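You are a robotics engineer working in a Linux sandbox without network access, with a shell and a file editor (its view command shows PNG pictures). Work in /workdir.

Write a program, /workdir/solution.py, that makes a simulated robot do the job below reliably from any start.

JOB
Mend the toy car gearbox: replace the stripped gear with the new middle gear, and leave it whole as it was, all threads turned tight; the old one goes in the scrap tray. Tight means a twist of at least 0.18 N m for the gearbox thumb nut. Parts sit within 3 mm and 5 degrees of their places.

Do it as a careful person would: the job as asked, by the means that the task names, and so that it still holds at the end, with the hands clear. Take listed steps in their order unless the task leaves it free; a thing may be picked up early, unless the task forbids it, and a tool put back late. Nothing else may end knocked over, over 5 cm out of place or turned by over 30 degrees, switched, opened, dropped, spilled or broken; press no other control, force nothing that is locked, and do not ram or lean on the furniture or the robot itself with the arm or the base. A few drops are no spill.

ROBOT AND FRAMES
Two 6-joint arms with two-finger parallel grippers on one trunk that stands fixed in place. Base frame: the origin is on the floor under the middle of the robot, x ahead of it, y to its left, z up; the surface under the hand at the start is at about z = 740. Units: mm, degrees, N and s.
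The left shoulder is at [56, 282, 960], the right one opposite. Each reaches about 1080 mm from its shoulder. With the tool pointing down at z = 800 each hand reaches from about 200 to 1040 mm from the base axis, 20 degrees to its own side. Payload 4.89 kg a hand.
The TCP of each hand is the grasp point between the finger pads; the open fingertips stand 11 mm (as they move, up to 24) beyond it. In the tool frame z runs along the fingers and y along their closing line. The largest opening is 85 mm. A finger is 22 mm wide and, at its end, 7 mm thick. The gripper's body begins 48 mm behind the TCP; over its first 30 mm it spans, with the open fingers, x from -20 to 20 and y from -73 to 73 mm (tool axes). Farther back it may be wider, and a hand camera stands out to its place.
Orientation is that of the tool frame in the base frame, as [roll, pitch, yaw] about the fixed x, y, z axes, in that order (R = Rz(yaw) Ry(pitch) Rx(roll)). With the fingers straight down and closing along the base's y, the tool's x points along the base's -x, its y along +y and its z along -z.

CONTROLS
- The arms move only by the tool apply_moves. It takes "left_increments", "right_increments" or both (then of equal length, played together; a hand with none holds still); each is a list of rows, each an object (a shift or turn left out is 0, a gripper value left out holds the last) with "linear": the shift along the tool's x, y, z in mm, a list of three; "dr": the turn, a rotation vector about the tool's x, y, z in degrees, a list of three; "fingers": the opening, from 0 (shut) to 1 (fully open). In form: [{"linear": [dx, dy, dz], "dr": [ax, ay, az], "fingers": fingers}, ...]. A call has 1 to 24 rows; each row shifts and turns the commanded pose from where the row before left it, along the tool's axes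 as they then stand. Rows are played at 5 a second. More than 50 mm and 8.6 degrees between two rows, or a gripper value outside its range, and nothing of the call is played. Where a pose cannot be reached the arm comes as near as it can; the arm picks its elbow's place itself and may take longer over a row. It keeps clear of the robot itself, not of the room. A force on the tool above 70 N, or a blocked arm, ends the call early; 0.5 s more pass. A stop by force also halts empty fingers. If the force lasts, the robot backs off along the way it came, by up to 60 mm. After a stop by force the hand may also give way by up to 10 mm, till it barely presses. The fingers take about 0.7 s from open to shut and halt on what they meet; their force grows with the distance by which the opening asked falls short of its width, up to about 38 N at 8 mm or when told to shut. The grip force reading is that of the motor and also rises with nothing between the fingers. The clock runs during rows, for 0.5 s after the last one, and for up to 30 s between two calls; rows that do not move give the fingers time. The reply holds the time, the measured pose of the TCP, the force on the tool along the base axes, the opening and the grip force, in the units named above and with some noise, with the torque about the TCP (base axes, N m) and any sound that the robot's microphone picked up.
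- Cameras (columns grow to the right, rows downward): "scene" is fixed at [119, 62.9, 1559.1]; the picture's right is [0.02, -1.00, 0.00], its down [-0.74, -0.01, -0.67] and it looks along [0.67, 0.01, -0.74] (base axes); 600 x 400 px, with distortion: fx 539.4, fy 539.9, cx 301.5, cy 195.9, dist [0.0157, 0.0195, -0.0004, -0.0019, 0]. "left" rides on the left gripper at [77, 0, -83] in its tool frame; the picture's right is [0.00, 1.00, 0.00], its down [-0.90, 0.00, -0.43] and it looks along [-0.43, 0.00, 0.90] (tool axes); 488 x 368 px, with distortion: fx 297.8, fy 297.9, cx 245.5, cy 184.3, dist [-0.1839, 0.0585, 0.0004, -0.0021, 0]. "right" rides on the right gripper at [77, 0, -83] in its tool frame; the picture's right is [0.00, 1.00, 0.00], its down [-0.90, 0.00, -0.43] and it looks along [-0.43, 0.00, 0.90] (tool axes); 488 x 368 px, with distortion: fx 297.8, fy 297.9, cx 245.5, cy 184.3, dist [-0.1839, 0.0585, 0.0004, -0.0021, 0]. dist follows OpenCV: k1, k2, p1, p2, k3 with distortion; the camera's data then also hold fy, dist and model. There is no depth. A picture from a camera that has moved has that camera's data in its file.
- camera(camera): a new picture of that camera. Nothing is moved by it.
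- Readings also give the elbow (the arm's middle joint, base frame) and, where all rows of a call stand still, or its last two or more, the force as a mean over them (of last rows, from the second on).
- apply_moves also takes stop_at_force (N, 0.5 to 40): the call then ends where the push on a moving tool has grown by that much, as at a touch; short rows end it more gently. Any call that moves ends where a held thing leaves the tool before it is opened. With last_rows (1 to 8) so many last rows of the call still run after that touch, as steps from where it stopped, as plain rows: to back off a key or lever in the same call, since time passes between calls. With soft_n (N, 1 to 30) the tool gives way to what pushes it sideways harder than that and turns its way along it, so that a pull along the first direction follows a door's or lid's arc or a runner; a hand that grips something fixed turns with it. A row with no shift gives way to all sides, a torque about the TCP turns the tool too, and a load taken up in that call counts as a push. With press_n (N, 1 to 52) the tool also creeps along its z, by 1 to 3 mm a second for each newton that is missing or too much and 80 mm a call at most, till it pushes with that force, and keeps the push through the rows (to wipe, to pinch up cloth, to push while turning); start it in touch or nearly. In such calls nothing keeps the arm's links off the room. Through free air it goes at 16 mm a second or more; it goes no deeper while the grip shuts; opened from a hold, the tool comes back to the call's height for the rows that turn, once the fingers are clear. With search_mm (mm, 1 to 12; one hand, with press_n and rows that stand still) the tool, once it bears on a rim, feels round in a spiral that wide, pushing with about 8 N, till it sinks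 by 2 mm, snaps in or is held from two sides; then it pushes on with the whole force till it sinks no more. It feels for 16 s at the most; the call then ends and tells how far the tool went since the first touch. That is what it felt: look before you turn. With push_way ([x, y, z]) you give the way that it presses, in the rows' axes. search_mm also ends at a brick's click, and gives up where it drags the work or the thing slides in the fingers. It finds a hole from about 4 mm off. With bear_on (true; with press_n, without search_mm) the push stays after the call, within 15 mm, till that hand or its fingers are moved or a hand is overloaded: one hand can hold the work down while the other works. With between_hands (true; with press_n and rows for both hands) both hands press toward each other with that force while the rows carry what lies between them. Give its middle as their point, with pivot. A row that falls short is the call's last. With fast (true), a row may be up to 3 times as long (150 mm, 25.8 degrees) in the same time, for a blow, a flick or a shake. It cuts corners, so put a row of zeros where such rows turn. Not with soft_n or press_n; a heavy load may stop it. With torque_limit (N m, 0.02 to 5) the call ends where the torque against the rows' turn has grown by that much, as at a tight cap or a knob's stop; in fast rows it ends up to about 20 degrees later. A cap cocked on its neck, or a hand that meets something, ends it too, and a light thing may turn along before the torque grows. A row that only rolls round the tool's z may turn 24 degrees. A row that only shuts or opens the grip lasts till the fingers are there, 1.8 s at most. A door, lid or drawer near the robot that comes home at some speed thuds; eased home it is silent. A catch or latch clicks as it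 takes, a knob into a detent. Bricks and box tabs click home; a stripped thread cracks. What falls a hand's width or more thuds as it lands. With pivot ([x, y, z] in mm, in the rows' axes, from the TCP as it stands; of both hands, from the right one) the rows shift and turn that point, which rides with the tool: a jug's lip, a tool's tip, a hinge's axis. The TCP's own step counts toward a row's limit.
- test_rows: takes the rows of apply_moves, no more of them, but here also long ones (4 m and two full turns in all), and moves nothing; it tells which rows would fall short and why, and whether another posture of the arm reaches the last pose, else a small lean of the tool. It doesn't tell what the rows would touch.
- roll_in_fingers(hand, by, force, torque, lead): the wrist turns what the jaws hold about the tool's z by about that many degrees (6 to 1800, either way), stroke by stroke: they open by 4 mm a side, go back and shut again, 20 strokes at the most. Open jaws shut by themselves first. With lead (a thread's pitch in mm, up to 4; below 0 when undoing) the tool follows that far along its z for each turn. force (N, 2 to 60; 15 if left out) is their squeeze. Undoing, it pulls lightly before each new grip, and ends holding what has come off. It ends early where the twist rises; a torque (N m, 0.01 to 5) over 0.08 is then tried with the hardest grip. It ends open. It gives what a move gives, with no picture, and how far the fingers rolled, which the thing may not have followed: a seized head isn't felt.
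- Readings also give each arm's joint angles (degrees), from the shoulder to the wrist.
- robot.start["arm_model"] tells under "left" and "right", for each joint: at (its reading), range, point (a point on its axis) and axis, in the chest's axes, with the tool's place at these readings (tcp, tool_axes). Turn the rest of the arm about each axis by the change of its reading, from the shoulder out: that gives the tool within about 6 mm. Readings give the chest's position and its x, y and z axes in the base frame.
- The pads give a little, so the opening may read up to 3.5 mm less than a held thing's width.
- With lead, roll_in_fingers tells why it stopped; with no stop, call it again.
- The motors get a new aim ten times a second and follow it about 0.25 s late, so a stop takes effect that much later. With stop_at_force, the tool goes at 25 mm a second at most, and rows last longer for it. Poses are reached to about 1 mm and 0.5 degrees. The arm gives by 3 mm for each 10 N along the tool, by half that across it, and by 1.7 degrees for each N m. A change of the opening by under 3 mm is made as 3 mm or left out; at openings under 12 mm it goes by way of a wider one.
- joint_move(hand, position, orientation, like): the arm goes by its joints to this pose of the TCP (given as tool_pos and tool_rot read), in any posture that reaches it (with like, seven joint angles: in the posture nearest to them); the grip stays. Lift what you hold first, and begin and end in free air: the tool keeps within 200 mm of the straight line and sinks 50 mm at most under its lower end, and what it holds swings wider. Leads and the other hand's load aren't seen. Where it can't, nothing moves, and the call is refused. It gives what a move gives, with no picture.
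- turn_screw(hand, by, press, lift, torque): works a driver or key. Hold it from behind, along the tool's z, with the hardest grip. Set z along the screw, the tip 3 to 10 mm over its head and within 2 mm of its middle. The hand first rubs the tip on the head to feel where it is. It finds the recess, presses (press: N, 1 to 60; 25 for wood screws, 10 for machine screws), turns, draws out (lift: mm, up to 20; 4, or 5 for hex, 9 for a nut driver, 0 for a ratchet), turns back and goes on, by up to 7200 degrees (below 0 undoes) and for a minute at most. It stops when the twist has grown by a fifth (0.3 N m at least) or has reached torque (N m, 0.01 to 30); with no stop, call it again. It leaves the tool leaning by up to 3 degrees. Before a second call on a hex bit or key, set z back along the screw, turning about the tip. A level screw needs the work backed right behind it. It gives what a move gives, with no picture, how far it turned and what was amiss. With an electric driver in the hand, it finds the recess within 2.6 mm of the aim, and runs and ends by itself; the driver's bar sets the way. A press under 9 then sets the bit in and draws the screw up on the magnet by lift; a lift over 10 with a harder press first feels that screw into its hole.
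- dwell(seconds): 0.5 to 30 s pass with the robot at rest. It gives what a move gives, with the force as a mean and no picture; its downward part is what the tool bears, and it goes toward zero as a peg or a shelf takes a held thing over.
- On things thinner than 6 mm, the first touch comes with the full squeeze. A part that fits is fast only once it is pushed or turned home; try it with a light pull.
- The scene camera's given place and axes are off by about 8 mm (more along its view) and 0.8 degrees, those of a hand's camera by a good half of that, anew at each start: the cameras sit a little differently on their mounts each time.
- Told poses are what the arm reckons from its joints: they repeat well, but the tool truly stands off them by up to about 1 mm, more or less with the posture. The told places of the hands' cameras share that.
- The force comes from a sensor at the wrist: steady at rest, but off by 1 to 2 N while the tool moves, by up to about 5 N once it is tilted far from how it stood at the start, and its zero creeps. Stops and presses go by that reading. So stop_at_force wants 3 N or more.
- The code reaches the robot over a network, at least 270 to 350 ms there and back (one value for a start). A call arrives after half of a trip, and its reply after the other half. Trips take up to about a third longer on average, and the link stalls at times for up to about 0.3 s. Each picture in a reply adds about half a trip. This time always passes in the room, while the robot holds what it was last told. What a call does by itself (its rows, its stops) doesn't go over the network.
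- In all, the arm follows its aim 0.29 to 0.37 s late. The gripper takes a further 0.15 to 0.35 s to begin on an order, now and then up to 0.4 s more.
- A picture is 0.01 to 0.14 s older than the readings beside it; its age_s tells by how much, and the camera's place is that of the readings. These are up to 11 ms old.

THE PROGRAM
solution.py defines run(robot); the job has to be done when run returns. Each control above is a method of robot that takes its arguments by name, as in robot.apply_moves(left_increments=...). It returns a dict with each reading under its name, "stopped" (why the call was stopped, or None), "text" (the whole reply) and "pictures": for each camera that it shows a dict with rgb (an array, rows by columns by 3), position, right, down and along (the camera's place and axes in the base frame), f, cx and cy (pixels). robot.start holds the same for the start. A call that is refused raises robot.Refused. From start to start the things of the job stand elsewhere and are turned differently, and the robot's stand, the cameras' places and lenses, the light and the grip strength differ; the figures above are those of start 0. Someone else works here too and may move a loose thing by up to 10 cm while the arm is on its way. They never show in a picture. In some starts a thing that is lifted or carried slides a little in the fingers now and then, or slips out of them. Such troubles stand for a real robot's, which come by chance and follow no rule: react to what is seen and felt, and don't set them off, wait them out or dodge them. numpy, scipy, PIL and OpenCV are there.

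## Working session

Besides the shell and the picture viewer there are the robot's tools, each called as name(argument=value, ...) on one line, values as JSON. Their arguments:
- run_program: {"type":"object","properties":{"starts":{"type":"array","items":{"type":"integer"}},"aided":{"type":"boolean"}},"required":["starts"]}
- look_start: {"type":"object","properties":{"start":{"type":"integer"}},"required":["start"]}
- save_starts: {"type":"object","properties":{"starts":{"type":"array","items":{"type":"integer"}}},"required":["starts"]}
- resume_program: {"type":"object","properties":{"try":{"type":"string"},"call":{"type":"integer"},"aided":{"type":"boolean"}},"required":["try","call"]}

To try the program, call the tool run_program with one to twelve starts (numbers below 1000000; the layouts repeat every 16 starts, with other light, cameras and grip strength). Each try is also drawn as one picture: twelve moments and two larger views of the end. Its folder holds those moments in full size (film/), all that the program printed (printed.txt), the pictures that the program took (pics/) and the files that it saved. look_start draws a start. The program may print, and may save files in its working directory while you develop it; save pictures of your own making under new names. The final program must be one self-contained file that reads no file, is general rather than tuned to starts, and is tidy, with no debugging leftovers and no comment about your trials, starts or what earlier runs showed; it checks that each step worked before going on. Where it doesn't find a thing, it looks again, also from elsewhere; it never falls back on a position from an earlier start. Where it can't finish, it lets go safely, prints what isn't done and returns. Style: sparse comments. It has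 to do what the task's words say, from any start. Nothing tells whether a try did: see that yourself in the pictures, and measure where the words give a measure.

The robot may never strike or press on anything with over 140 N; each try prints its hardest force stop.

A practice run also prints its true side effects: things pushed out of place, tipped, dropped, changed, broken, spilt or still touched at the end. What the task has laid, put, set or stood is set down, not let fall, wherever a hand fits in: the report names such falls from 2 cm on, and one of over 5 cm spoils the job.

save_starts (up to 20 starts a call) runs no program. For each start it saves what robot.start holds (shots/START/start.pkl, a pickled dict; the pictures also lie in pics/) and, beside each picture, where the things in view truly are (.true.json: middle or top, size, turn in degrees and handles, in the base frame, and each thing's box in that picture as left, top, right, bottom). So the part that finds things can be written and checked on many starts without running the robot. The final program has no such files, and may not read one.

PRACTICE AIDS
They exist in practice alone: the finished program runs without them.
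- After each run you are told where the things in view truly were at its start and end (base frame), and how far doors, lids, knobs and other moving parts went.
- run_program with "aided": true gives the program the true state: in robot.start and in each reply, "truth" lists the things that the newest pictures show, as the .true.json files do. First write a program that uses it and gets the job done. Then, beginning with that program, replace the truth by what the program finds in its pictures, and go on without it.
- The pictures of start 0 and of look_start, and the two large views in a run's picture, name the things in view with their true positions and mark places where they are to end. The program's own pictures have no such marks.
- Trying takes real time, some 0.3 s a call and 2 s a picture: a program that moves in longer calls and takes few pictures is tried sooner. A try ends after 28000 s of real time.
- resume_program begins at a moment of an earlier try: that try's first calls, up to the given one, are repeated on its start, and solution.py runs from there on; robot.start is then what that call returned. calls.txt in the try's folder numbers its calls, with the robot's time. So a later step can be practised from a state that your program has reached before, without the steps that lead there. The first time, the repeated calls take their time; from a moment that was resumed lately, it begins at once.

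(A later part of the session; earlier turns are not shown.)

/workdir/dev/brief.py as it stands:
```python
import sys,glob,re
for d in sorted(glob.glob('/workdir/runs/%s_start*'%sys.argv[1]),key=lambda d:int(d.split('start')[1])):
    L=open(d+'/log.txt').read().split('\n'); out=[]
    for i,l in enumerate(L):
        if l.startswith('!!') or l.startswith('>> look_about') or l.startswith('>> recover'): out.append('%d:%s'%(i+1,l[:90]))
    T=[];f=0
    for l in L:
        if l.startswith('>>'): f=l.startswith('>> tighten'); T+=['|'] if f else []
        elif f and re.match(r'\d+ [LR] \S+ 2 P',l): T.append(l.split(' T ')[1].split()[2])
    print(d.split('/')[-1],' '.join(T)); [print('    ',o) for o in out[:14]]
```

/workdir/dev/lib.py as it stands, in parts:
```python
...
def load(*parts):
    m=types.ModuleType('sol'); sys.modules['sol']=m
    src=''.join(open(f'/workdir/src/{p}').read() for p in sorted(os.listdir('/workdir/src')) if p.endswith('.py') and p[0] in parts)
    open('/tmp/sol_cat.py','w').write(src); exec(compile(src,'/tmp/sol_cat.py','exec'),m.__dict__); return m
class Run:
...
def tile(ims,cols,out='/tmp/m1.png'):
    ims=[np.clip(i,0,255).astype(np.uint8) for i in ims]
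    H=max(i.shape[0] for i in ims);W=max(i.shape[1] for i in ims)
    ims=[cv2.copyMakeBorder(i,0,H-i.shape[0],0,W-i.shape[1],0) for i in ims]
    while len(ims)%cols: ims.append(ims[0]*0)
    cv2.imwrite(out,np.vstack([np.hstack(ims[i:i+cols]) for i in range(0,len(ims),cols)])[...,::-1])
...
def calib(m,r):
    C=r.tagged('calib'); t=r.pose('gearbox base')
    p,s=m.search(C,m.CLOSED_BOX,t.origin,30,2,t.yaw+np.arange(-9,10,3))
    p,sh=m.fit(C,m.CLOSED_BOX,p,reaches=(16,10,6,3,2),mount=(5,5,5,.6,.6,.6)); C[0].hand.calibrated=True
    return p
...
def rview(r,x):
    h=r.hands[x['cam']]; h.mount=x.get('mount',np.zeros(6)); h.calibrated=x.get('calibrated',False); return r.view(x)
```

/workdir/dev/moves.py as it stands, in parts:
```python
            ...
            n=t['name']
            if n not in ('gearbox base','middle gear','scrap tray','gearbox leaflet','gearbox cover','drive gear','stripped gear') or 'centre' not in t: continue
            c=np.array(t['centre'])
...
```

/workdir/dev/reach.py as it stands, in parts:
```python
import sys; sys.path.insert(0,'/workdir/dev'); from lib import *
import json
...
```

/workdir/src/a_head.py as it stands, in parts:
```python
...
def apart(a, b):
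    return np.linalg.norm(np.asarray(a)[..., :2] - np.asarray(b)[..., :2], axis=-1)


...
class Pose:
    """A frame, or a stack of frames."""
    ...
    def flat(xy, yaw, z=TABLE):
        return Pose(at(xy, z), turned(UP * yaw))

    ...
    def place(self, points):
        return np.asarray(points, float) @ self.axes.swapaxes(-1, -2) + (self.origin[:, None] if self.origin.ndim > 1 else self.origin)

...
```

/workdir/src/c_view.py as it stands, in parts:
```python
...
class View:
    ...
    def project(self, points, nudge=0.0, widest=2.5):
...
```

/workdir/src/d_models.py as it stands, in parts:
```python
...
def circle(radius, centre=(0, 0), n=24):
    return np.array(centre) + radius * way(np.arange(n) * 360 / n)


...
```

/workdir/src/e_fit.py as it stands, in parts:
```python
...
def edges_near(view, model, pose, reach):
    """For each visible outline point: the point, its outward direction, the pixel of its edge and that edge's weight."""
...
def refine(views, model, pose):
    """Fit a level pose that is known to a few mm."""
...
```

```bash
cd /workdir && python3 dev/brief.py 021; for s in 2 13 14 15; do echo == $s; grep -E "^ +(fit|search)" runs/021_start$s/log.txt | awk '{print $1,$2,$NF}' | tr '\n' ';' | sed 's/fit /f /g; s/search /s /g'; echo; done
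```

```text
021_start2 | 0.16 0.22 0.33 | 0.15 0.09 0.28
     352:!! install Setback('the cover does not sit in its place')
     356:>> look_about left cover
     433:!! install Setback('the cover does not sit in its place')
     435:>> look_about left cover
     515:!! install Setback('the cover does not sit in its place')
     519:>> look_about left cover
021_start13 | 0.22 0.34 | 0.24 0.32
021_start14 | 0.11 0.19 0.3
     141:>> look_about left gearbox
     157:>> look_about left gearbox
     173:>> look_about left gearbox
     189:>> look_about left gearbox
     454:>> look_about left gearbox
     476:>> look_about left thumb nut
     491:>> look_about left thumb nut
     502:!! take_hold Setback('the left arm was stopped on its way')
     512:>> look_about left gearbox
     534:>> look_about left thumb nut
     545:!! take_hold Setback('the left arm was stopped on its way')
     555:>> look_about left gearbox
     581:!! take_hold Setback('the fingers did not get hold of the thumb nut')
     585:>> look_about left thumb nut
021_start15 
     316:!! install Setback('the cover does not sit in its place')
     320:>> look_about right cover
     398:!! install Setback('the cover does not sit in its place')
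     402:>> look_about right cover
     480:!! install Setback('the cover does not sit in its place')
     484:>> look_about right cover
     563:!! install Setback('the cover does not sit in its place')
     567:>> look_about right cover
     645:!! install Setback('the cover does not sit in its place')
     649:>> look_about right cover
     726:!! install Setback('the cover does not sit in its place')
     728:>> look_about right cover
     808:!! install Setback('the cover does not sit in its place')
     810:>> look_about right cover
== 2
s CLOSED_BOX 0.57;s LONE_GEAR 0.89;s TRAY 0.88;s LEAFLET 0.71;s CLOSED_BOX 0.88;f CLOSED_BOX 0.70;s COVERED_BOX 0.65;f COVERED_BOX 0.47;f COVERED_BOX 0.47;s COVERED_BOX 0.69;f COVERED_BOX 0.63;f COVERED_BOX 0.63;s COVERED_BOX 0.42;f COVERED_BOX 0.58;f COVERED_BOX 0.58;s OPEN_BOX 0.53;f OPEN_BOX 0.96;f OPEN_BOX 0.96;s OPEN_BOX 0.60;f OPEN_BOX 0.99;f OPEN_BOX 0.99;s TRAY 0.64;f TRAY 0.71;f TRAY 0.71;s TRAY 0.83;f TRAY 0.78;f TRAY 0.78;s OLD_GEAR 0.70;s OPEN_BOX 0.89;f OPEN_BOX 0.95;s NEW_GEAR 0.65;f NEW_GEAR 0.77;f NEW_GEAR 0.87;f NEW_GEAR 0.77;f NEW_GEAR 0.87;f NEW_GEAR 0.75;s OPEN_BOX 0.38;f OPEN_BOX 0.96;f OPEN_BOX 0.96;s OPEN_BOX 0.79;f OPEN_BOX 0.94;f OPEN_BOX 0.94;f NEW_GEAR 0.91;f NEW_GEAR 0.92;s DRIVE_GEAR 0.71;f DRIVE_GEAR 0.95;f DRIVE_GEAR 0.95;f DRIVE_GEAR 0.37;s OPEN_BOX 0.38;f OPEN_BOX 0.92;f OPEN_BOX 0.92;s OPEN_BOX 0.78;f OPEN_BOX 0.93;f OPEN_BOX 0.93;f DRIVE_GEAR 0.99;s COVER 0.53;f COVER 0.77;f COVER 0.77;f COVER 0.77;s COVERED_BOX 0.72;f COVERED_BOX 0.45;f COVERED_BOX 0.45;f COVER 0.29;s COVER 0.84;f COVER 0.19;f COVER 0.12;s COVER 0.84;s COVER 0.86;s COVER 0.72;s COVER 0.64;s COVER 0.56;s COVER 0.48;s COVER 0.43;s OPEN_BOX 0.80;f OPEN_BOX 0.94;f OPEN_BOX 0.94;s COVER 0.52;f COVER 0.80;f COVER 0.80;f COVER 0.75;s COVERED_BOX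 0.71;f COVERED_BOX 0.42;f COVERED_BOX 0.42;f COVER 0.29;s COVER 0.85;f COVER 0.12;f COVER 0.13;s COVER 0.85;s COVER 0.86;s COVER 0.74;s COVER 0.65;s COVER 0.56;s COVER 0.50;s COVER 0.43;s OPEN_BOX 0.80;f OPEN_BOX 0.94;f OPEN_BOX 0.94;s COVER 0.53;f COVER 0.76;f COVER 0.76;f COVER 0.60;s COVERED_BOX 0.73;f COVERED_BOX 0.45;f COVERED_BOX 0.45;f COVER 0.30;s COVER 0.85;f COVER 0.13;f COVER 0.13;s COVER 0.85;s COVER 0.86;s COVER 0.74;s COVER 0.65;s COVER 0.57;s COVER 0.51;s COVER 0.43;s OPEN_BOX 0.79;f OPEN_BOX 0.94;f OPEN_BOX 0.94;s COVER 0.52;f COVER 0.79;f COVER 0.79;f COVER 0.56;s COVERED_BOX 0.73;f COVERED_BOX 0.48;f COVERED_BOX 0.48;f COVER 0.30;s NUT 0.63;f NUT 0.89;f NUT 0.89;f NUT 0.50;s COVERED_BOX 0.59;f COVERED_BOX 0.41;f COVERED_BOX 0.41;s COVERED_BOX 0.72;f COVERED_BOX 0.77;f COVERED_BOX 0.77;s NUT 0.65;f NUT 0.88;f NUT 0.88;f NUT 0.49;s COVERED_BOX 0.54;f COVERED_BOX 0.41;f COVERED_BOX 0.41;s COVERED_BOX 0.73;f COVERED_BOX 0.73;f COVERED_BOX 0.73;
== 13
s CLOSED_BOX 0.60;s LONE_GEAR 0.81;s TRAY 0.81;s LEAFLET 0.77;s CLOSED_BOX 0.81;f CLOSED_BOX 0.68;s COVERED_BOX 0.69;f COVERED_BOX 0.51;f COVERED_BOX 0.51;s COVERED_BOX 0.60;f COVERED_BOX 0.48;f COVERED_BOX 0.48;s COVERED_BOX 0.34;f COVERED_BOX 0.61;f COVERED_BOX 0.51;s OPEN_BOX 0.53;f OPEN_BOX 0.99;f OPEN_BOX 0.99;s OPEN_BOX 0.60;f OPEN_BOX 0.73;f OPEN_BOX 0.99;s TRAY 0.59;f TRAY 0.07;f TRAY 0.67;s TRAY 0.83;f TRAY 0.86;f TRAY 0.86;s OLD_GEAR 0.72;s NEW_GEAR 0.64;f NEW_GEAR 0.72;f NEW_GEAR 0.91;f NEW_GEAR 0.72;f NEW_GEAR 0.92;f NEW_GEAR 0.78;s OPEN_BOX 0.40;f OPEN_BOX 0.99;f OPEN_BOX 0.99;s OPEN_BOX 0.78;f OPEN_BOX 0.93;f OPEN_BOX 0.93;f NEW_GEAR 0.93;f NEW_GEAR 0.94;s DRIVE_GEAR 0.70;f DRIVE_GEAR 0.96;f DRIVE_GEAR 0.96;f DRIVE_GEAR 0.40;s OPEN_BOX 0.39;f OPEN_BOX 0.98;f OPEN_BOX 0.98;s OPEN_BOX 0.77;f OPEN_BOX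 0.93;f OPEN_BOX 0.93;f DRIVE_GEAR 0.99;s COVER 0.52;f COVER 0.77;f COVER 0.77;f COVER 0.48;s COVERED_BOX 0.67;f COVERED_BOX 0.45;f COVERED_BOX 0.45;f COVER 0.32;s NUT 0.63;f NUT 0.94;f NUT 0.94;f NUT 0.46;s COVERED_BOX 0.63;f COVERED_BOX 0.50;f COVERED_BOX 0.50;s COVERED_BOX 0.67;f COVERED_BOX 0.46;f COVERED_BOX 0.46;s NUT 0.70;f NUT 0.80;f NUT 0.85;f NUT 0.55;s COVERED_BOX 0.54;f COVERED_BOX 0.53;f COVERED_BOX 0.53;s COVERED_BOX 0.68;f COVERED_BOX 0.47;f COVERED_BOX 0.47;
== 14
s CLOSED_BOX 0.51;s LONE_GEAR 0.80;s TRAY 0.78;s LEAFLET 0.74;s CLOSED_BOX 0.71;f CLOSED_BOX 0.69;s COVERED_BOX 0.70;f COVERED_BOX 0.87;f COVERED_BOX 0.87;s COVERED_BOX 0.65;f COVERED_BOX 0.59;f COVERED_BOX 0.59;s COVERED_BOX 0.33;f COVERED_BOX 0.41;f COVERED_BOX 0.41;s COVERED_BOX 0.86;f COVERED_BOX 0.85;f COVERED_BOX 0.85;s COVERED_BOX 0.33;f COVERED_BOX 0.40;f COVERED_BOX 0.40;s COVERED_BOX 0.86;f COVERED_BOX 0.85;f COVERED_BOX 0.85;s COVERED_BOX 0.33;f COVERED_BOX 0.41;f COVERED_BOX 0.41;s COVERED_BOX 0.86;f COVERED_BOX 0.85;f COVERED_BOX 0.85;s COVERED_BOX 0.33;f COVERED_BOX 0.41;f COVERED_BOX 0.41;s COVERED_BOX 0.85;f COVERED_BOX 0.84;f COVERED_BOX 0.84;s OPEN_BOX 0.54;f OPEN_BOX 0.99;f OPEN_BOX 0.99;s OPEN_BOX 0.66;f OPEN_BOX 0.99;f OPEN_BOX 0.99;s TRAY 0.63;f TRAY 0.74;f TRAY 0.74;s TRAY 0.83;f TRAY 0.81;f TRAY 0.82;s OLD_GEAR 0.72;s NEW_GEAR 0.64;f NEW_GEAR 0.73;f NEW_GEAR 0.87;f NEW_GEAR 0.74;f NEW_GEAR 0.86;f NEW_GEAR 0.77;s OPEN_BOX 0.36;f OPEN_BOX 0.96;f OPEN_BOX 0.96;s OPEN_BOX 0.78;f OPEN_BOX 0.93;f OPEN_BOX 0.93;f NEW_GEAR 0.91;f NEW_GEAR 0.93;s DRIVE_GEAR 0.72;f DRIVE_GEAR 0.94;f DRIVE_GEAR 0.94;f DRIVE_GEAR 0.45;s OPEN_BOX 0.40;f OPEN_BOX 0.99;f OPEN_BOX 0.99;s OPEN_BOX 0.78;f OPEN_BOX 0.93;f OPEN_BOX 0.93;f DRIVE_GEAR 0.99;s COVER 0.51;f COVER 0.65;f COVER 0.65;f COVER 0.45;s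 COVERED_BOX 0.73;f COVERED_BOX 0.92;f COVERED_BOX 0.92;f COVER 0.69;s NUT 0.72;f NUT 0.73;f NUT 0.75;f NUT 0.29;s COVERED_BOX 0.63;f COVERED_BOX 0.90;f COVERED_BOX 0.90;s COVERED_BOX 0.67;f COVERED_BOX 0.40;f COVERED_BOX 0.39;s COVERED_BOX 0.86;f COVERED_BOX 0.80;f COVERED_BOX 0.80;s COVERED_BOX 0.78;f COVERED_BOX 0.86;f COVERED_BOX 0.86;s NUT -0.00;f NUT 0.00;f NUT 0.00;s NUT 0.50;f NUT 0.61;f NUT 0.00;s NUT 0.02;f NUT 0.06;f NUT 0.00;s NUT 0.55;f NUT 0.69;f NUT 0.01;s COVERED_BOX -0.10;f COVERED_BOX 0.03;f COVERED_BOX 0.04;s COVERED_BOX 0.81;f COVERED_BOX 0.80;f COVERED_BOX 0.03;s COVERED_BOX 0.75;f COVERED_BOX 0.71;f COVERED_BOX 0.71;s NUT -0.00;f NUT 0.00;f NUT 0.00;s NUT 0.52;f NUT 0.60;f NUT 0.00;s COVERED_BOX 0.02;f COVERED_BOX 0.00;f COVERED_BOX 0.00;s COVERED_BOX 0.83;f COVERED_BOX 0.75;f COVERED_BOX 0.00;s COVERED_BOX 0.78;f COVERED_BOX 0.64;f COVERED_BOX 0.64;s NUT 0.76;f NUT 0.82;f NUT 0.07;s NUT 0.68;f NUT 0.79;f NUT 0.01;s COVERED_BOX 0.56;f COVERED_BOX 0.87;f COVERED_BOX 0.00;s NUT -0.00;f NUT 0.00;f NUT 0.00;s NUT 0.55;f NUT 0.67;f NUT 0.00;s NUT 0.66;f NUT 0.66;f NUT 0.65;s NUT 0.74;f NUT 0.84;f NUT 0.84;s COVERED_BOX 0.16;f COVERED_BOX 0.07;f COVERED_BOX 0.02;s COVERED_BOX 0.85;f COVERED_BOX 0.65;f COVERED_BOX 0.03;s COVERED_BOX 0.76;f COVERED_BOX 0.64;f COVERED_BOX 0.64;s NUT 0.76;f NUT 0.51;f NUT 0.05;s NUT 0.72;f NUT 0.73;f NUT 0.73;s COVERED_BOX 0.77;f COVERED_BOX 0.80;f COVERED_BOX 0.16;s NUT -0.00;f NUT 0.00;f NUT 0.00;s NUT 0.70;f NUT 0.76;f NUT 0.77;s NUT 0.70;f NUT 0.65;f NUT 0.67;s NUT 0.70;f NUT 0.79;f NUT 0.79;s NUT -0.00;f NUT 0.00;f NUT 0.00;s NUT 0.71;f NUT 0.80;f NUT 0.80;s NUT 0.71;f NUT 0.63;f NUT 0.63;s NUT 0.70;f NUT 0.77;f NUT 0.77;s NUT 0.00;f NUT 0.00;f NUT 0.00;s NUT 0.71;f NUT 0.79;f NUT 0.79;s NUT 0.70;f NUT 0.69;f NUT 0.68;s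 NUT 0.70;f NUT 0.78;f NUT 0.78;s NUT -0.00;f NUT 0.00;f NUT 0.00;s NUT 0.71;f NUT 0.78;f NUT 0.78;s NUT 0.70;f NUT 0.60;f NUT 0.56;
== 15
s CLOSED_BOX 0.65;s LONE_GEAR 0.89;s TRAY 0.89;s LEAFLET 0.73;s CLOSED_BOX 0.73;f CLOSED_BOX 0.72;s COVERED_BOX 0.71;f COVERED_BOX 0.43;f COVERED_BOX 0.43;s COVERED_BOX 0.45;f COVERED_BOX 0.92;f COVERED_BOX 0.92;s COVERED_BOX 0.39;f COVERED_BOX 0.57;f COVERED_BOX 0.57;s OPEN_BOX 0.55;f OPEN_BOX 0.99;f OPEN_BOX 0.99;s OPEN_BOX 0.60;f OPEN_BOX 0.99;f OPEN_BOX 0.99;s TRAY 0.65;f TRAY 0.61;f TRAY 0.61;s TRAY 0.83;f TRAY 0.65;f TRAY 0.65;s OLD_GEAR 0.73;s NEW_GEAR 0.61;f NEW_GEAR 0.86;f NEW_GEAR 0.90;f NEW_GEAR 0.86;f NEW_GEAR 0.90;f NEW_GEAR 0.86;s OPEN_BOX 0.41;f OPEN_BOX 0.99;f OPEN_BOX 0.99;s OPEN_BOX 0.80;f OPEN_BOX 0.95;f OPEN_BOX 0.95;f NEW_GEAR 0.90;f NEW_GEAR 0.91;s DRIVE_GEAR 0.75;f DRIVE_GEAR 0.98;f DRIVE_GEAR 0.98;f DRIVE_GEAR 0.40;s OPEN_BOX 0.36;f OPEN_BOX 0.95;f OPEN_BOX 0.95;s OPEN_BOX 0.79;f OPEN_BOX 0.94;f OPEN_BOX 0.94;f DRIVE_GEAR 0.99;s COVER 0.51;f COVER 0.78;f COVER 0.78;f COVER 0.57;s COVERED_BOX 0.76;f COVERED_BOX 0.44;f COVERED_BOX 0.44;f COVER 0.27;s COVER 0.86;f COVER 0.21;f COVER 0.22;s COVER 0.86;s COVER 0.88;s COVER 0.74;s COVER 0.62;s COVER 0.57;s COVER 0.49;s COVER 0.42;s OPEN_BOX 0.79;f OPEN_BOX 0.94;f OPEN_BOX 0.94;s COVER 0.50;f COVER 0.75;f COVER 0.75;f COVER 0.65;s COVERED_BOX 0.76;f COVERED_BOX 0.44;f COVERED_BOX 0.44;f COVER 0.27;s COVER 0.84;f COVER 0.21;f COVER 0.22;s COVER 0.84;s COVER 0.87;s COVER 0.74;s COVER 0.62;s COVER 0.57;s COVER 0.48;s COVER 0.41;s OPEN_BOX 0.78;f OPEN_BOX 0.95;f OPEN_BOX 0.95;s COVER 0.51;f COVER 0.65;f COVER 0.65;f COVER 0.54;s COVERED_BOX 0.75;f COVERED_BOX 0.42;f COVERED_BOX 0.42;f COVER 0.26;s COVER 0.84;f COVER 0.09;f COVER 0.22;s COVER 0.84;s COVER 0.87;s COVER 0.74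;s COVER 0.62;s COVER 0.58;s COVER 0.50;s COVER 0.43;s OPEN_BOX 0.77;f OPEN_BOX 0.95;f OPEN_BOX 0.95;s COVER 0.51;f COVER 0.78;f COVER 0.78;f COVER 0.57;s COVERED_BOX 0.75;f COVERED_BOX 0.43;f COVERED_BOX 0.43;f COVER 0.27;s COVER 0.85;f COVER 0.22;f COVER 0.24;s COVER 0.85;s COVER 0.87;s COVER 0.74;s COVER 0.62;s COVER 0.57;s COVER 0.49;s COVER 0.42;s OPEN_BOX 0.77;f OPEN_BOX 0.94;f OPEN_BOX 0.94;s COVER 0.51;f COVER 0.66;f COVER 0.66;f COVER 0.52;s COVERED_BOX 0.76;f COVERED_BOX 0.42;f COVERED_BOX 0.43;f COVER 0.27;s COVER 0.84;f COVER 0.23;f COVER 0.21;s COVER 0.84;s COVER 0.87;s COVER 0.73;s COVER 0.62;s COVER 0.58;s COVER 0.49;s COVER 0.42;s OPEN_BOX 0.78;f OPEN_BOX 0.93;f OPEN_BOX 0.93;s COVER 0.50;f COVER 0.71;f COVER 0.72;f COVER 0.47;s COVERED_BOX 0.76;f COVERED_BOX 0.43;f COVERED_BOX 0.43;f COVER 0.27;s COVER 0.84;f COVER 0.20;f COVER 0.20;s COVER 0.84;s COVER 0.87;s COVER 0.75;s COVER 0.62;s COVER 0.57;s COVER 0.49;s COVER 0.41;s OPEN_BOX 0.78;f OPEN_BOX 0.94;f OPEN_BOX 0.94;s COVER 0.51;f COVER 0.76;f COVER 0.76;f COVER 0.47;s COVERED_BOX 0.76;f COVERED_BOX 0.44;f COVERED_BOX 0.44;f COVER 0.26;s COVER 0.84;f COVER 0.21;f COVER 0.22;s COVER 0.84;s COVER 0.87;s COVER 0.74;s COVER 0.62;s COVER 0.58;s COVER 0.49;s COVER 0.42;s OPEN_BOX 0.78;f OPEN_BOX 0.95;f OPEN_BOX 0.95;s COVER 0.50;f COVER 0.77;f COVER 0.77;f COVER 0.38;s COVERED_BOX 0.76;f COVERED_BOX 0.44;f COVERED_BOX 0.44;f COVER 0.26;s COVER 0.84;f COVER 0.25;f COVER 0.25;s COVER 0.84;s COVER 0.87;s COVER 0.72;s COVER 0.62;s COVER 0.58;s COVER 0.49;s COVER 0.41;s OPEN_BOX 0.79;f OPEN_BOX 0.95;f OPEN_BOX 0.95;s COVER 0.49;f COVER 0.74;f COVER 0.74;f COVER 0.39;s COVERED_BOX 0.75;f COVERED_BOX 0.43;f COVERED_BOX 0.43;f COVER 0.28;
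```

```bash
cd /workdir && n=$(grep -n '!!' runs/021_start14/log.txt | head -1 | cut -d: -f1); sed -n "$((n-30)),$((n+25))p" runs/021_start14/log.txt | cut -c1-330
```

```text
300 camera left ['base 668 134 766 y-93 t0', 'middl 668 121 768 y87 t0', 'drive 665 83 782 y-80 t0', 'cover 669 135 793 y-93 t0', 'nut 679 235 748 y69 t0', 'nut 708 131 793 y1 t0', 'scrap 424 -28 751 y-135 t0']
    search NUT -> (664.5 183.3 740.0 y0.0 t0.0) score -0.00
    fit NUT (666.0 181.0 740.0 y0.0 t0.0) -> (666.0 181.0 740.0 y0.0 t0.0) share 0.00
    fit NUT (677.3 193.0 740.0 y0.0 t0.0) -> (677.3 193.0 740.0 y0.0 t0.0) share 0.00
>> look_about left thumb nut
301 L 774.8 6 P 675.9 195.4 899.9 R -179.7 0.1 -68.3 F -0.6 -0.7 -1.3 T 0.11 -0.07 -0.03 gap 85.1 0.1  
302 camera left ['base 675 143 766 y-97 t0', 'middl 674 130 768 y84 t0', 'drive 670 92 782 y-83 t0', 'cover 676 143 793 y-97 t0', 'nut 683 245 748 y88 t0', 'nut 715 137 793 y-3 t0', 'scrap 424 -28 751 y-135 t0']
303 L 779.9 18 P 676.2 195.4 899.5 R 179.7 0.2 171.9 F 0.4 -0.3 -0.5 T 0.05 0.07 -0.01 gap 85.1 0.1  
304 camera left ['base 675 143 766 y-97 t0', 'middl 674 130 768 y84 t0', 'drive 670 92 782 y-83 t0', 'cover 676 143 793 y-97 t0', 'nut 683 245 748 y88 t0', 'nut 715 137 793 y-3 t0', 'scrap 424 -28 751 y-135 t0']
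305 L 785.1 19 P 676.2 195.3 899.5 R 179.9 -0.1 51.6 F -0.3 0.0 -0.9 T 0.02 -0.03 -0.01 gap 85.1 0.1  
306 camera left ['base 675 143 766 y-97 t0', 'middl 674 130 768 y84 t0', 'drive 670 92 782 y-83 t0', 'cover 676 143 793 y-97 t0', 'nut 683 245 748 y88 t0', 'nut 715 137 793 y-3 t0', 'strip 424 -28 754 y-123 t0', 'scrap 424 -28 751 y-135 t0']
    search NUT -> (682.5 247.3 740.0 y0.0 t0.0) score 0.50
    fit NUT (683.3 246.5 740.0 y0.0 t0.0) -> (682.9 246.7 740.0 y0.0 t0.0) share 0.61
    fit NUT (679.5 197.5 740.0 y0.0 t0.0) -> (679.3 197.5 740.0 y0.0 t0.0) share 0.00
307 L 788.4 6 P 683.2 247.3 817.4 R -179.2 0.2 60.0 F -0.2 0.8 13.5 T 0.19 0.78 0.01 gap 52.9 22.6  
308 camera left ['base 675 173 766 y-91 t0', 'middl 675 160 768 y89 t0', 'drive 674 122 782 y-79 t0', 'cover 676 174 793 y-92 t0', 'nut 680 276 748 y68 t0', 'nut 715 171 793 y2 t0', 'scrap 424 -28 751 y-135 t0']
    search NUT -> (678.9 258.7 740.0 y0.0 t0.0) score 0.02
    fit NUT (681.2 261.7 740.0 y0.0 t0.0) -> (681.6 261.7 740.0 y0.0 t0.0) share 0.06
    fit NUT (685.9 249.7 740.0 y0.0 t0.0) -> (685.9 249.7 740.0 y0.0 t0.0) share 0.00
>> look_about left thumb nut
309 L 790.8 4 P 682.4 246.5 899.5 R 179.9 -0.3 56.6 F -0.1 -0.4 -1.0 T 0.07 0.01 -0.02 gap 85.1 0.0  
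310 camera left ['base 676 172 766 y-93 t0', 'middl 675 159 768 y87 t0', 'drive 673 121 782 y-80 t0', 'cover 677 173 793 y-93 t0', 'nut 680 276 748 y68 t0', 'nut 716 169 793 y1 t0', 'strip 424 -28 754 y-123 t0', 'scrap 424 -28 751 y-135 t0']
311 L 795.8 18 P 682.3 246.5 899.4 R -180.0 0.1 176.4 F -0.1 -0.7 -0.4 T 0.12 0.0 -0.01 gap 85.1 0.0  
312 camera left ['base 676 172 766 y-93 t0', 'middl 675 159 768 y87 t0', 'drive 673 121 782 y-80 t0', 'cover 677 173 793 y-93 t0', 'nut 680 276 748 y68 t0', 'nut 716 169 793 y1 t0', 'scrap 424 -28 751 y-135 t0']
313 L 801.1 19 P 682.4 246.3 899.3 R 179.9 0.1 -63.5 F -0.2 -0.7 -0.5 T 0.12 -0.02 -0.01 gap 85.1 0.0  
314 camera left ['base 676 172 766 y-93 t0', 'middl 675 159 768 y87 t0', 'drive 673 121 782 y-80 t0', 'cover 677 173 793 y-93 t0', 'nut 680 276 748 y68 t0', 'nut 716 169 793 y1 t0', 'scrap 424 -28 751 y-135 t0']
    search NUT -> (680.9 276.7 740.0 y0.0 t0.0) score 0.55
    fit NUT (680.2 277.4 740.0 y0.0 t0.0) -> (679.9 277.3 740.0 y0.0 t0.0) share 0.69
    fit NUT (680.7 248.2 740.0 y0.0 t0.0) -> (681.1 249.3 740.0 y0.0 t0.0) share 0.01
315 L 804.1 5 P 681.7 265.8 851.5 R 179.0 -2.2 -60.7 F -1.4 -0.4 -0.4 T 0.16 -0.08 -0.01 gap 43.2 0.3 stopped in row 5 (left hand): the force on the tool passed its limit at 85 N (the readings are from after the stop); the commanded pose is now the measured one ['stops so far: 1, the hardest at 85 N']
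!! take_hold Setback('the left arm was stopped on its way')
>> tidy 
316 L 805.7 3 P 682.7 265.4 851.8 R 179.0 -2.1 -61.1 F -0.34 -0.22 -0.85 T 0.06 -0.06 -0.01 gap 43.9 0.2  ['stops so far: 1, the hardest at 85 N']
317 L 807.2 3 P 682.6 265.0 894.0 R -179.7 0.0 -61.1 F -0.3 -0.5 -0.8 T 0.09 -0.03 -0.03 gap 43.9 0.1  ['stops so far: 1, the hardest at 85 N']
>> inspect left gearbox
318 L 809.8 8 P 660.4 53.5 869.7 R 180.0 0.3 -67.1 F -0.1 0.5 -0.4 T -0.05 0.0 -0.02 gap 85.1 0.0  ['stops so far: 1, the hardest at 85 N']
319 camera left ['base 694 181 766 y-97 t0', 'middl 693 169 768 y83 t0', 'drive 688 131 782 y-84 t0', 'cover 695 182 793 y-97 t0', 'nut 684 298 748 y90 t0', 'nut 734 176 793 y-3 t0', 'scrap 424 -28 751 y-135 t0']
    search COVERED_BOX -> (667.9 49.0 740.0 y-106.2 t0.0) score -0.10
    fit COVERED_BOX (667.9 49.0 740.0 y-106.2 t0.0) -> (671.1 49.5 740.0 y-102.3 t0.0) share 0.03
    fit COVERED_BOX (659.9 53.0 740.0 y-112.2 t0.0) -> (663.2 51.1 740.0 y-109.6 t0.0) share 0.04
>> look_about left gearbox
320 L 812.1 4 P 660.2 53.7 900.6 R -179.9 0.2 -80.6 F -0.4 -0.2 -1.1 T 0.05 -0.04 -0.03 gap 85.1 0.1  ['stops so far: 1, the hardest at 85 N']
321 camera left ['base 694 181 766 y-97 t0', 'middl 693 169 768 y83 t0', 'drive 688 131 782 y-84 t0', 'cover 695 182 793 y-97 t0', 'nut 684 298 748 y90 t0', 'nut 734 176 793 y-3 t0', 'scrap 424 -28 751 y-135 t0']
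322 L 817.2 18 P 660.1 53.5 900.6 R -179.8 0.2 159.6 F 0.1 0.7 -0.8 T -0.09 0.03 -0.01 gap 85.1 0.0  ['stops so far: 1, the hardest at 85 N']
323 camera left ['base 694 181 766 y-97 t0', 'middl 693 169 768 y83 t0', 'drive 688 131 782 y-84 t0', 'cover 695 182 793 y-97 t0', 'nut 684 298 748 y90 t0', 'nut 734 176 793 y-3 t0', 'scrap 424 -28 751 y-135 t0']
324 L 822.4 19 P 660.1 53.2 900.6 R -180.0 0.2 39.3 F -0.3 0.1 -0.6 T 0.01 -0.04 -0.02 gap 85.1 0.1  ['stops so far: 1, the hardest at 85 N']
325 camera left ['base 694 181 766 y-97 t0', 'middl 693 169 768 y83 t0', 'drive 688 131 782 y-84 t0', 'cover 695 182 793 y-97 t0', 'nut 684 298 748 y90 t0', 'nut 734 176 793 y-3 t0', 'strip 424 -28 754 y-123 t0', 'scrap 424 -28 751 y-135 t0']
    search COVERED_BOX -> (691.9 183.0 740.0 y-97.2 t0.0) score 0.81
    fit COVERED_BOX (691.9 183.0 740.0 y-97.2 t0.0) -> (694.2 183.0 740.0 y-97.1 t0.0) share 0.80
    fit COVERED_BOX (659.9 53.0 740.0 y-112.2 t0.0) -> (664.2 52.5 740.0 y-108.7 t0.0) share 0.03
326 L 825.2 6 P 694.9 183.8 870.3 R -179.8 -0.1 38.0 F -0.8 -0.6 -0.4 T 0.11 -0.11 -0.02 gap 85.1 0.0  ['stops so far: 1, the hardest at 85 N']
327 camera left ['base 694 181 766 y-97 t0', 'middl 693 169 768 y83 t0', 'drive 688 131 782 y-84 t0', 'cover 695 182 793 y-97 t0', 'nut 684 298 748 y90 t0', 'nut 734 176 793 y-3 t0', 'scrap 424 -28 751 y-135 t0']
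    search COVERED_BOX -> (694.2 183.0 740.0 y-94.1 t0.0) score 0.75
    fit COVERED_BOX (694.2 183.0 740.0 y-94.1 t0.0) -> (694.3 182.9 740.0 y-97.0 t0.0) share 0.71
    fit COVERED_BOX (694.2 183.0 740.0 y-97.1 t0.0) -> (694.3 182.9 740.0 y-97.0 t0.0) share 0.71
>> put_in thumb nut
```

```bash
cd /workdir && sed -n "446,472p" runs/021_start14/log.txt | cut -c1-300
```

```text
287 L 746.8 3 P 696.8 35.7 815.2 R 180.0 0.0 161.4 F -0.59 -0.02 -0.12 T -0.01 -0.07 -0.02 gap 39.6 0.1  
288 L 748.5 4 P 696.5 36.0 854.9 R 180.0 0.0 161.4 F -0.1 0.0 -0.7 T 0.02 -0.01 -0.03 gap 39.6 0.1  
>> inspect left gearbox
289 L 750.3 4 P 659.2 51.3 869.3 R 180.0 0.1 158.6 F 0.1 -0.3 -0.3 T 0.06 0.03 -0.01 gap 85.1 0.0  
290 camera left ['base 659 51 766 y-112 t0', 'middl 655 39 768 y69 t0', 'drive 640 4 782 y-98 t0', 'cover 660 51 793 y-112 t0', 'nut 676 195 748 y53 t0', 'nut 696 35 793 y-18 t0', 'scrap 424 -28 751 y-135 t0']
    search COVERED_BOX -> (659.1 54.9 740.0 y-111.4 t0.0) score 0.67
    fit COVERED_BOX (659.1 54.9 740.0 y-111.4 t0.0) -> (660.4 52.8 740.0 y-112.1 t0.0) share 0.40
    fit COVERED_BOX (659.1 50.9 740.0 y-111.4 t0.0) -> (660.4 52.8 740.0 y-112.2 t0.0) share 0.39
>> look_about left gearbox
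291 L 755.4 18 P 659.2 51.3 899.3 R 180.0 0.1 39.4 F -0.1 0.4 -0.6 T -0.06 0.0 -0.03 gap 85.1 0.1  
292 camera left ['base 659 51 766 y-112 t0', 'middl 655 39 768 y69 t0', 'drive 640 4 782 y-98 t0', 'cover 660 51 793 y-112 t0', 'nut 676 195 748 y53 t0', 'nut 696 35 793 y-18 t0', 'strip 424 -28 754 y-123 t0', 'scrap 424 -28 751 y-135 t0']
293 L 760.5 18 P 659.2 51.3 899.2 R 180.0 -0.2 159.1 F 0.2 0.2 -0.8 T -0.03 0.04 -0.01 gap 85.1 0.1  
294 camera left ['base 659 51 766 y-112 t0', 'middl 655 39 768 y69 t0', 'drive 640 4 782 y-98 t0', 'cover 660 51 793 y-112 t0', 'nut 676 195 748 y53 t0', 'nut 696 35 793 y-18 t0', 'scrap 424 -28 751 y-135 t0']
295 L 765.7 19 P 659.3 51.2 899.1 R 179.8 0.1 -80.9 F -0.4 -0.2 -0.6 T 0.03 -0.04 -0.02 gap 85.1 0.1  
296 camera left ['base 659 51 766 y-112 t0', 'middl 655 39 768 y69 t0', 'drive 640 4 782 y-98 t0', 'cover 660 51 793 y-112 t0', 'nut 676 195 748 y53 t0', 'nut 696 35 793 y-18 t0', 'scrap 424 -28 751 y-135 t0']
    search COVERED_BOX -> (659.1 52.9 740.0 y-111.4 t0.0) score 0.86
    fit COVERED_BOX (659.1 52.9 740.0 y-111.4 t0.0) -> (659.9 52.9 740.0 y-112.2 t0.0) share 0.80
    fit COVERED_BOX (659.1 50.9 740.0 y-111.4 t0.0) -> (659.9 52.9 740.0 y-112.2 t0.0) share 0.80
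297 L 768.1 4 P 659.7 53.0 869.5 R 180.0 0.0 -67.3 F -0.2 0.1 0.0 T -0.01 -0.02 -0.01 gap 85.1 0.1  
298 camera left ['base 659 51 766 y-112 t0', 'middl 655 39 768 y69 t0', 'drive 640 4 782 y-98 t0', 'cover 660 51 793 y-112 t0', 'nut 676 195 748 y53 t0', 'nut 696 35 793 y-18 t0', 'scrap 424 -28 751 y-135 t0']
    search COVERED_BOX -> (657.9 52.9 740.0 y-112.2 t0.0) score 0.78
    fit COVERED_BOX (657.9 52.9 740.0 y-112.2 t0.0) -> (659.9 53.0 740.0 y-112.2 t0.0) share 0.86
    fit COVERED_BOX (659.9 52.9 740.0 y-112.2 t0.0) -> (659.9 53.0 740.0 y-112.2 t0.0) share 0.86
>> put_in thumb nut
>> take_hold left thumb nut
299 L 771.7 7 P 677.4 194.0 818.5 R 179.0 -0.1 -45.0 F -0.1 -4.6 14.3 T -0.37 0.61 -0.05 gap 54.1 22.5  
300 camera left ['base 668 134 766 y-93 t0', 'middl 668 121 768 y87 t0', 'drive 665 83 782 y-80 t0', 'cover 669 135 793 y-93 t0', 'nut 679 235 748 y69 t0', 'nut 708 131 793 y1 t0', 'scrap 424 -28 751 y-135 t0']
```

View /workdir/runs/021_start14/film.png

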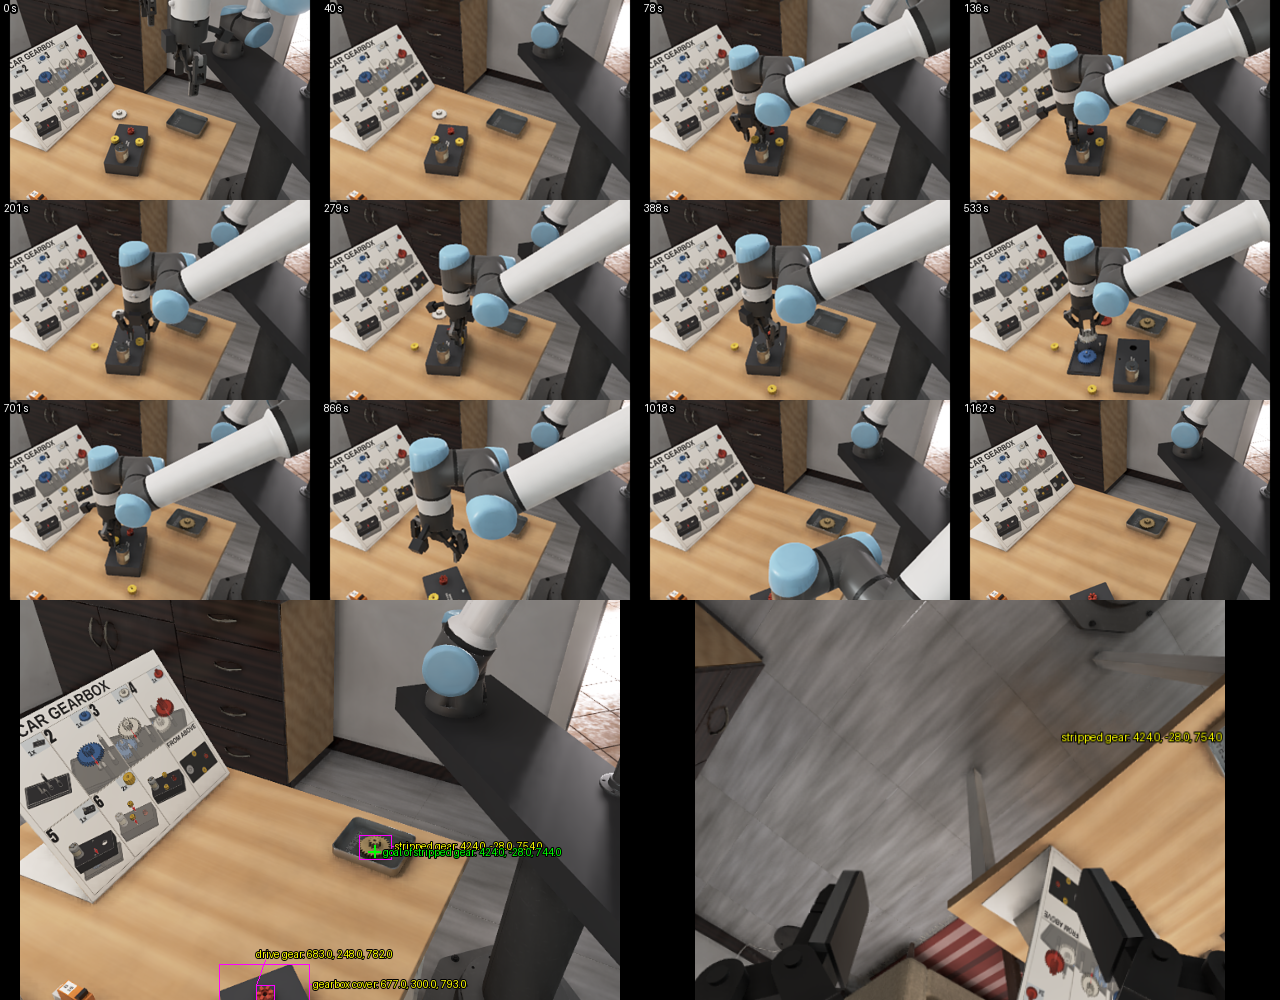

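```bash
cd /workdir && cat > /tmp/v1.py <<'E'
import sys; sys.path.insert(0,'/workdir/dev')
from lib import *
m=load(*'abcdef')
ims=[]
for d,tags in (('021_start14',None),('021_start15',None)):
    r=Run(m,'/workdir/runs/'+d)
    k=0
    for x in r.shots:
        if x['cam']=='scene' or 'parts' not in x or not x.get('calibrated'): continue
        T={t['name']:t for t in x['truth']}
        if 'gearbox base' not in T or 'gearbox cover' not in T: continue
        b,c=T['gearbox base'],T['gearbox cover']
        if abs(c['centre'][2]-793)>1 or m.apart(b['centre'],c['centre'])>3: continue
        v=rview(r,x); p=m.Pose.flat(b['centre'][:2],b['yaw'])
        q,s=m.refine([v],m.COVERED_BOX,p)
        if s<0.5 and k<3:
            k+=1; print(d,x['n'],x['tag'],round(s,2))
            o=cv2.resize(np.clip(v.rgb*0.9,0,255),None,fx=1.2,fy=1.2)
            pts,out,pix,st=m.edges_near(v,m.COVERED_BOX,q,2)
            miss=((v.project(q.place(pts))-pix)*out).sum(1)
            for P,mm,ss in zip(v.project(q.place(pts))*1.2,miss,st):
                cv2.circle(o,tuple(int(round(a)) for a in P),1,(0,255,0) if abs(mm)<1.1 and ss>0.5 else (255,0,0) if abs(mm)>=1.1 else (0,0,255),-1)
            ims.append(o)
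tile(ims,3)
E
python3 /tmp/v1.py
```

```text
021_start14 108 take_hold left cover 0.41
021_start14 112 look_about left gearbox 0.49
021_start14 117 take_hold left cover 0.4
021_start15 26 take_hold right thumb nut 0.43
021_start15 195 inspect right gearbox 0.44
021_start15 201 look_about right cover 0.45
```

View /tmp/m1.png

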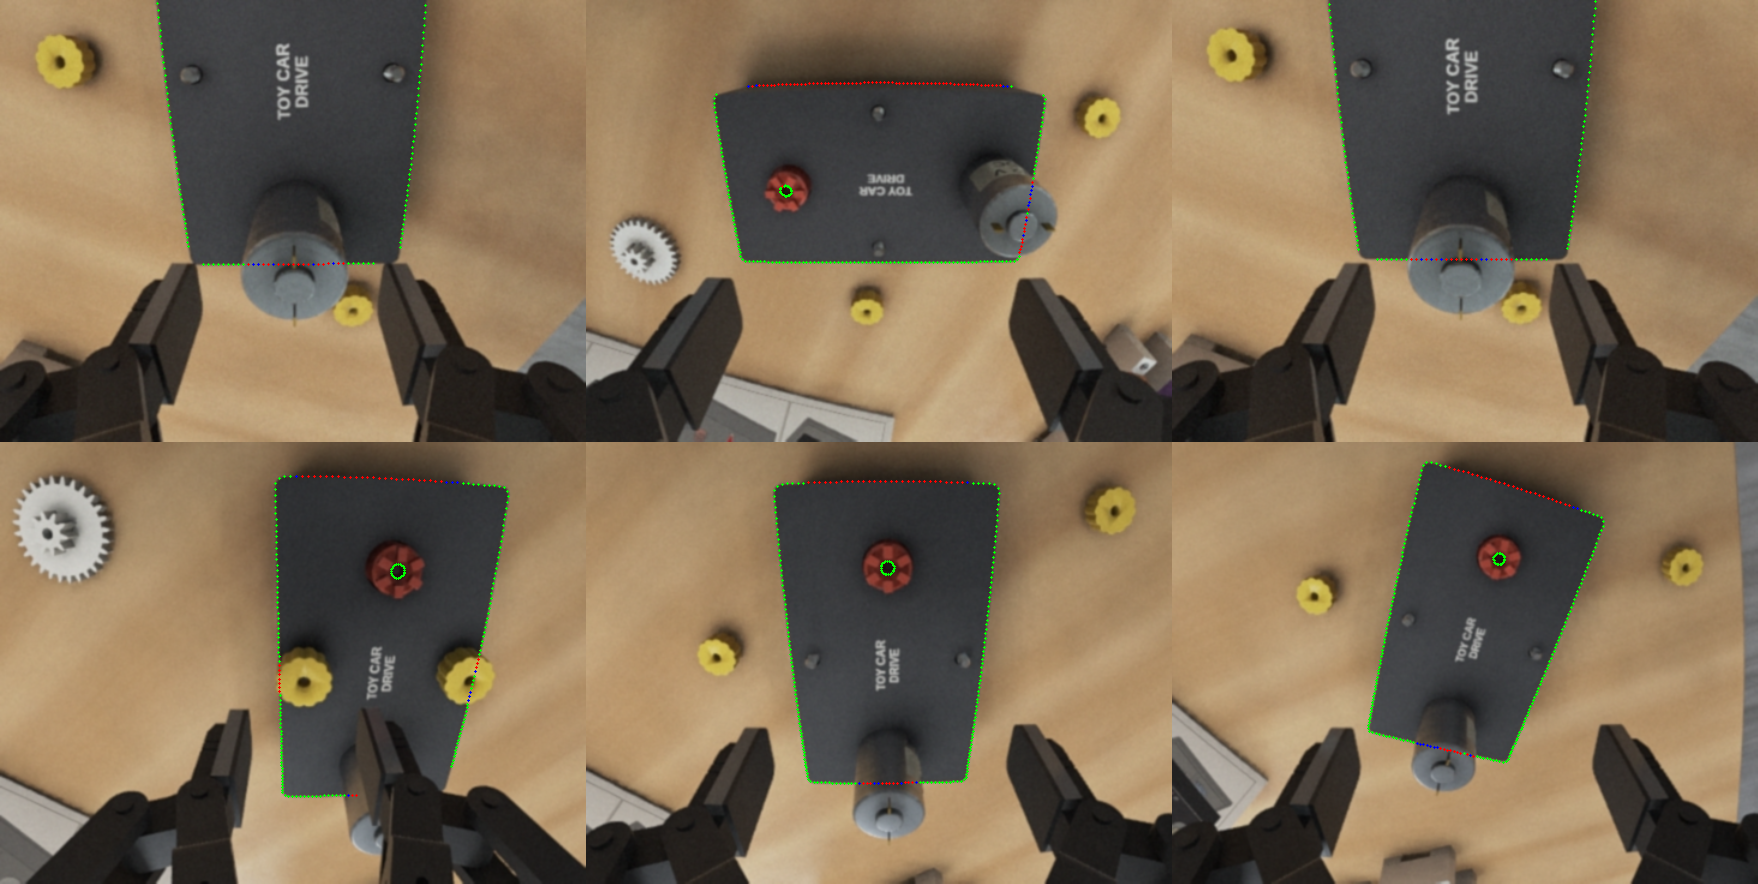

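```bash
cd /workdir && cat > /tmp/v2.py <<'E'
import sys; sys.path.insert(0,'/workdir/dev')
from lib import *
m=load(*'abcdef')
ims=[]
for d,n in (('021_start14',112),('021_start15',195),('021_start15',26)):
    r=Run(m,'/workdir/runs/'+d)
    x=[x for x in r.shots if x['n']==n][0]
    T={t['name']:t for t in x['truth']}; b=T['gearbox base']
    v=rview(r,x); p=m.Pose.flat(b['centre'][:2],b['yaw'])
    q,s=m.refine([v],m.COVERED_BOX,p)
    pts,out,pix,st=m.edges_near(v,m.COVERED_BOX,q,3)
    P=v.project(q.place(pts)); miss=((P-pix)*out).sum(1)
    bad=(pts[:,2]==0)
    print(d,n,'bottom pts',bad.sum(),np.round(miss[bad][::3],1),np.round(st[bad][::3],1))
    c=P[bad][0].astype(int); sc=8
    o=cv2.resize(np.clip(v.rgb*1.3,0,255),None,fx=sc,fy=sc,interpolation=cv2.INTER_CUBIC)
    for A,B in zip(P,pix):
        cv2.circle(o,tuple(((A+.5)*sc).astype(int)),2,(0,255,0),-1); cv2.circle(o,tuple(((B+.5)*sc).astype(int)),2,(255,0,0),-1)
    x0=max(0,(c[0]-50)*sc); y0=max(0,(c[1]-25)*sc)
    ims.append(o[y0:y0+400,x0:x0+1000])
tile(ims,1)
E
python3 /tmp/v2.py
```

```text
021_start14 112 bottom pts 69 [ 0.1 -3.5 -2.5 -3.5 -3.5 -3.5 -2.4 -3.5 -3.1 -3.1 -3.5 -3.5 -3.5 -3.5
 -3.5 -3.5 -2.5 -3.5 -2.5 -2.2 -3.5 -2.8  0.1] [0.6 0.  0.1 0.  0.  0.2 0.1 0.1 0.3 0.1 0.  0.1 0.  0.1 0.2 0.  0.1 0.
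 0.  0.  0.  0.  0. ]
021_start15 195 bottom pts 0 [] []Traceback (most recent call last):
  File "/tmp/v2.py", line 15, in <module>
    c=P[bad][0].astype(int); sc=8
      ~~~~~~^^^
IndexError: index 0 is out of bounds for axis 0 with size 0
```

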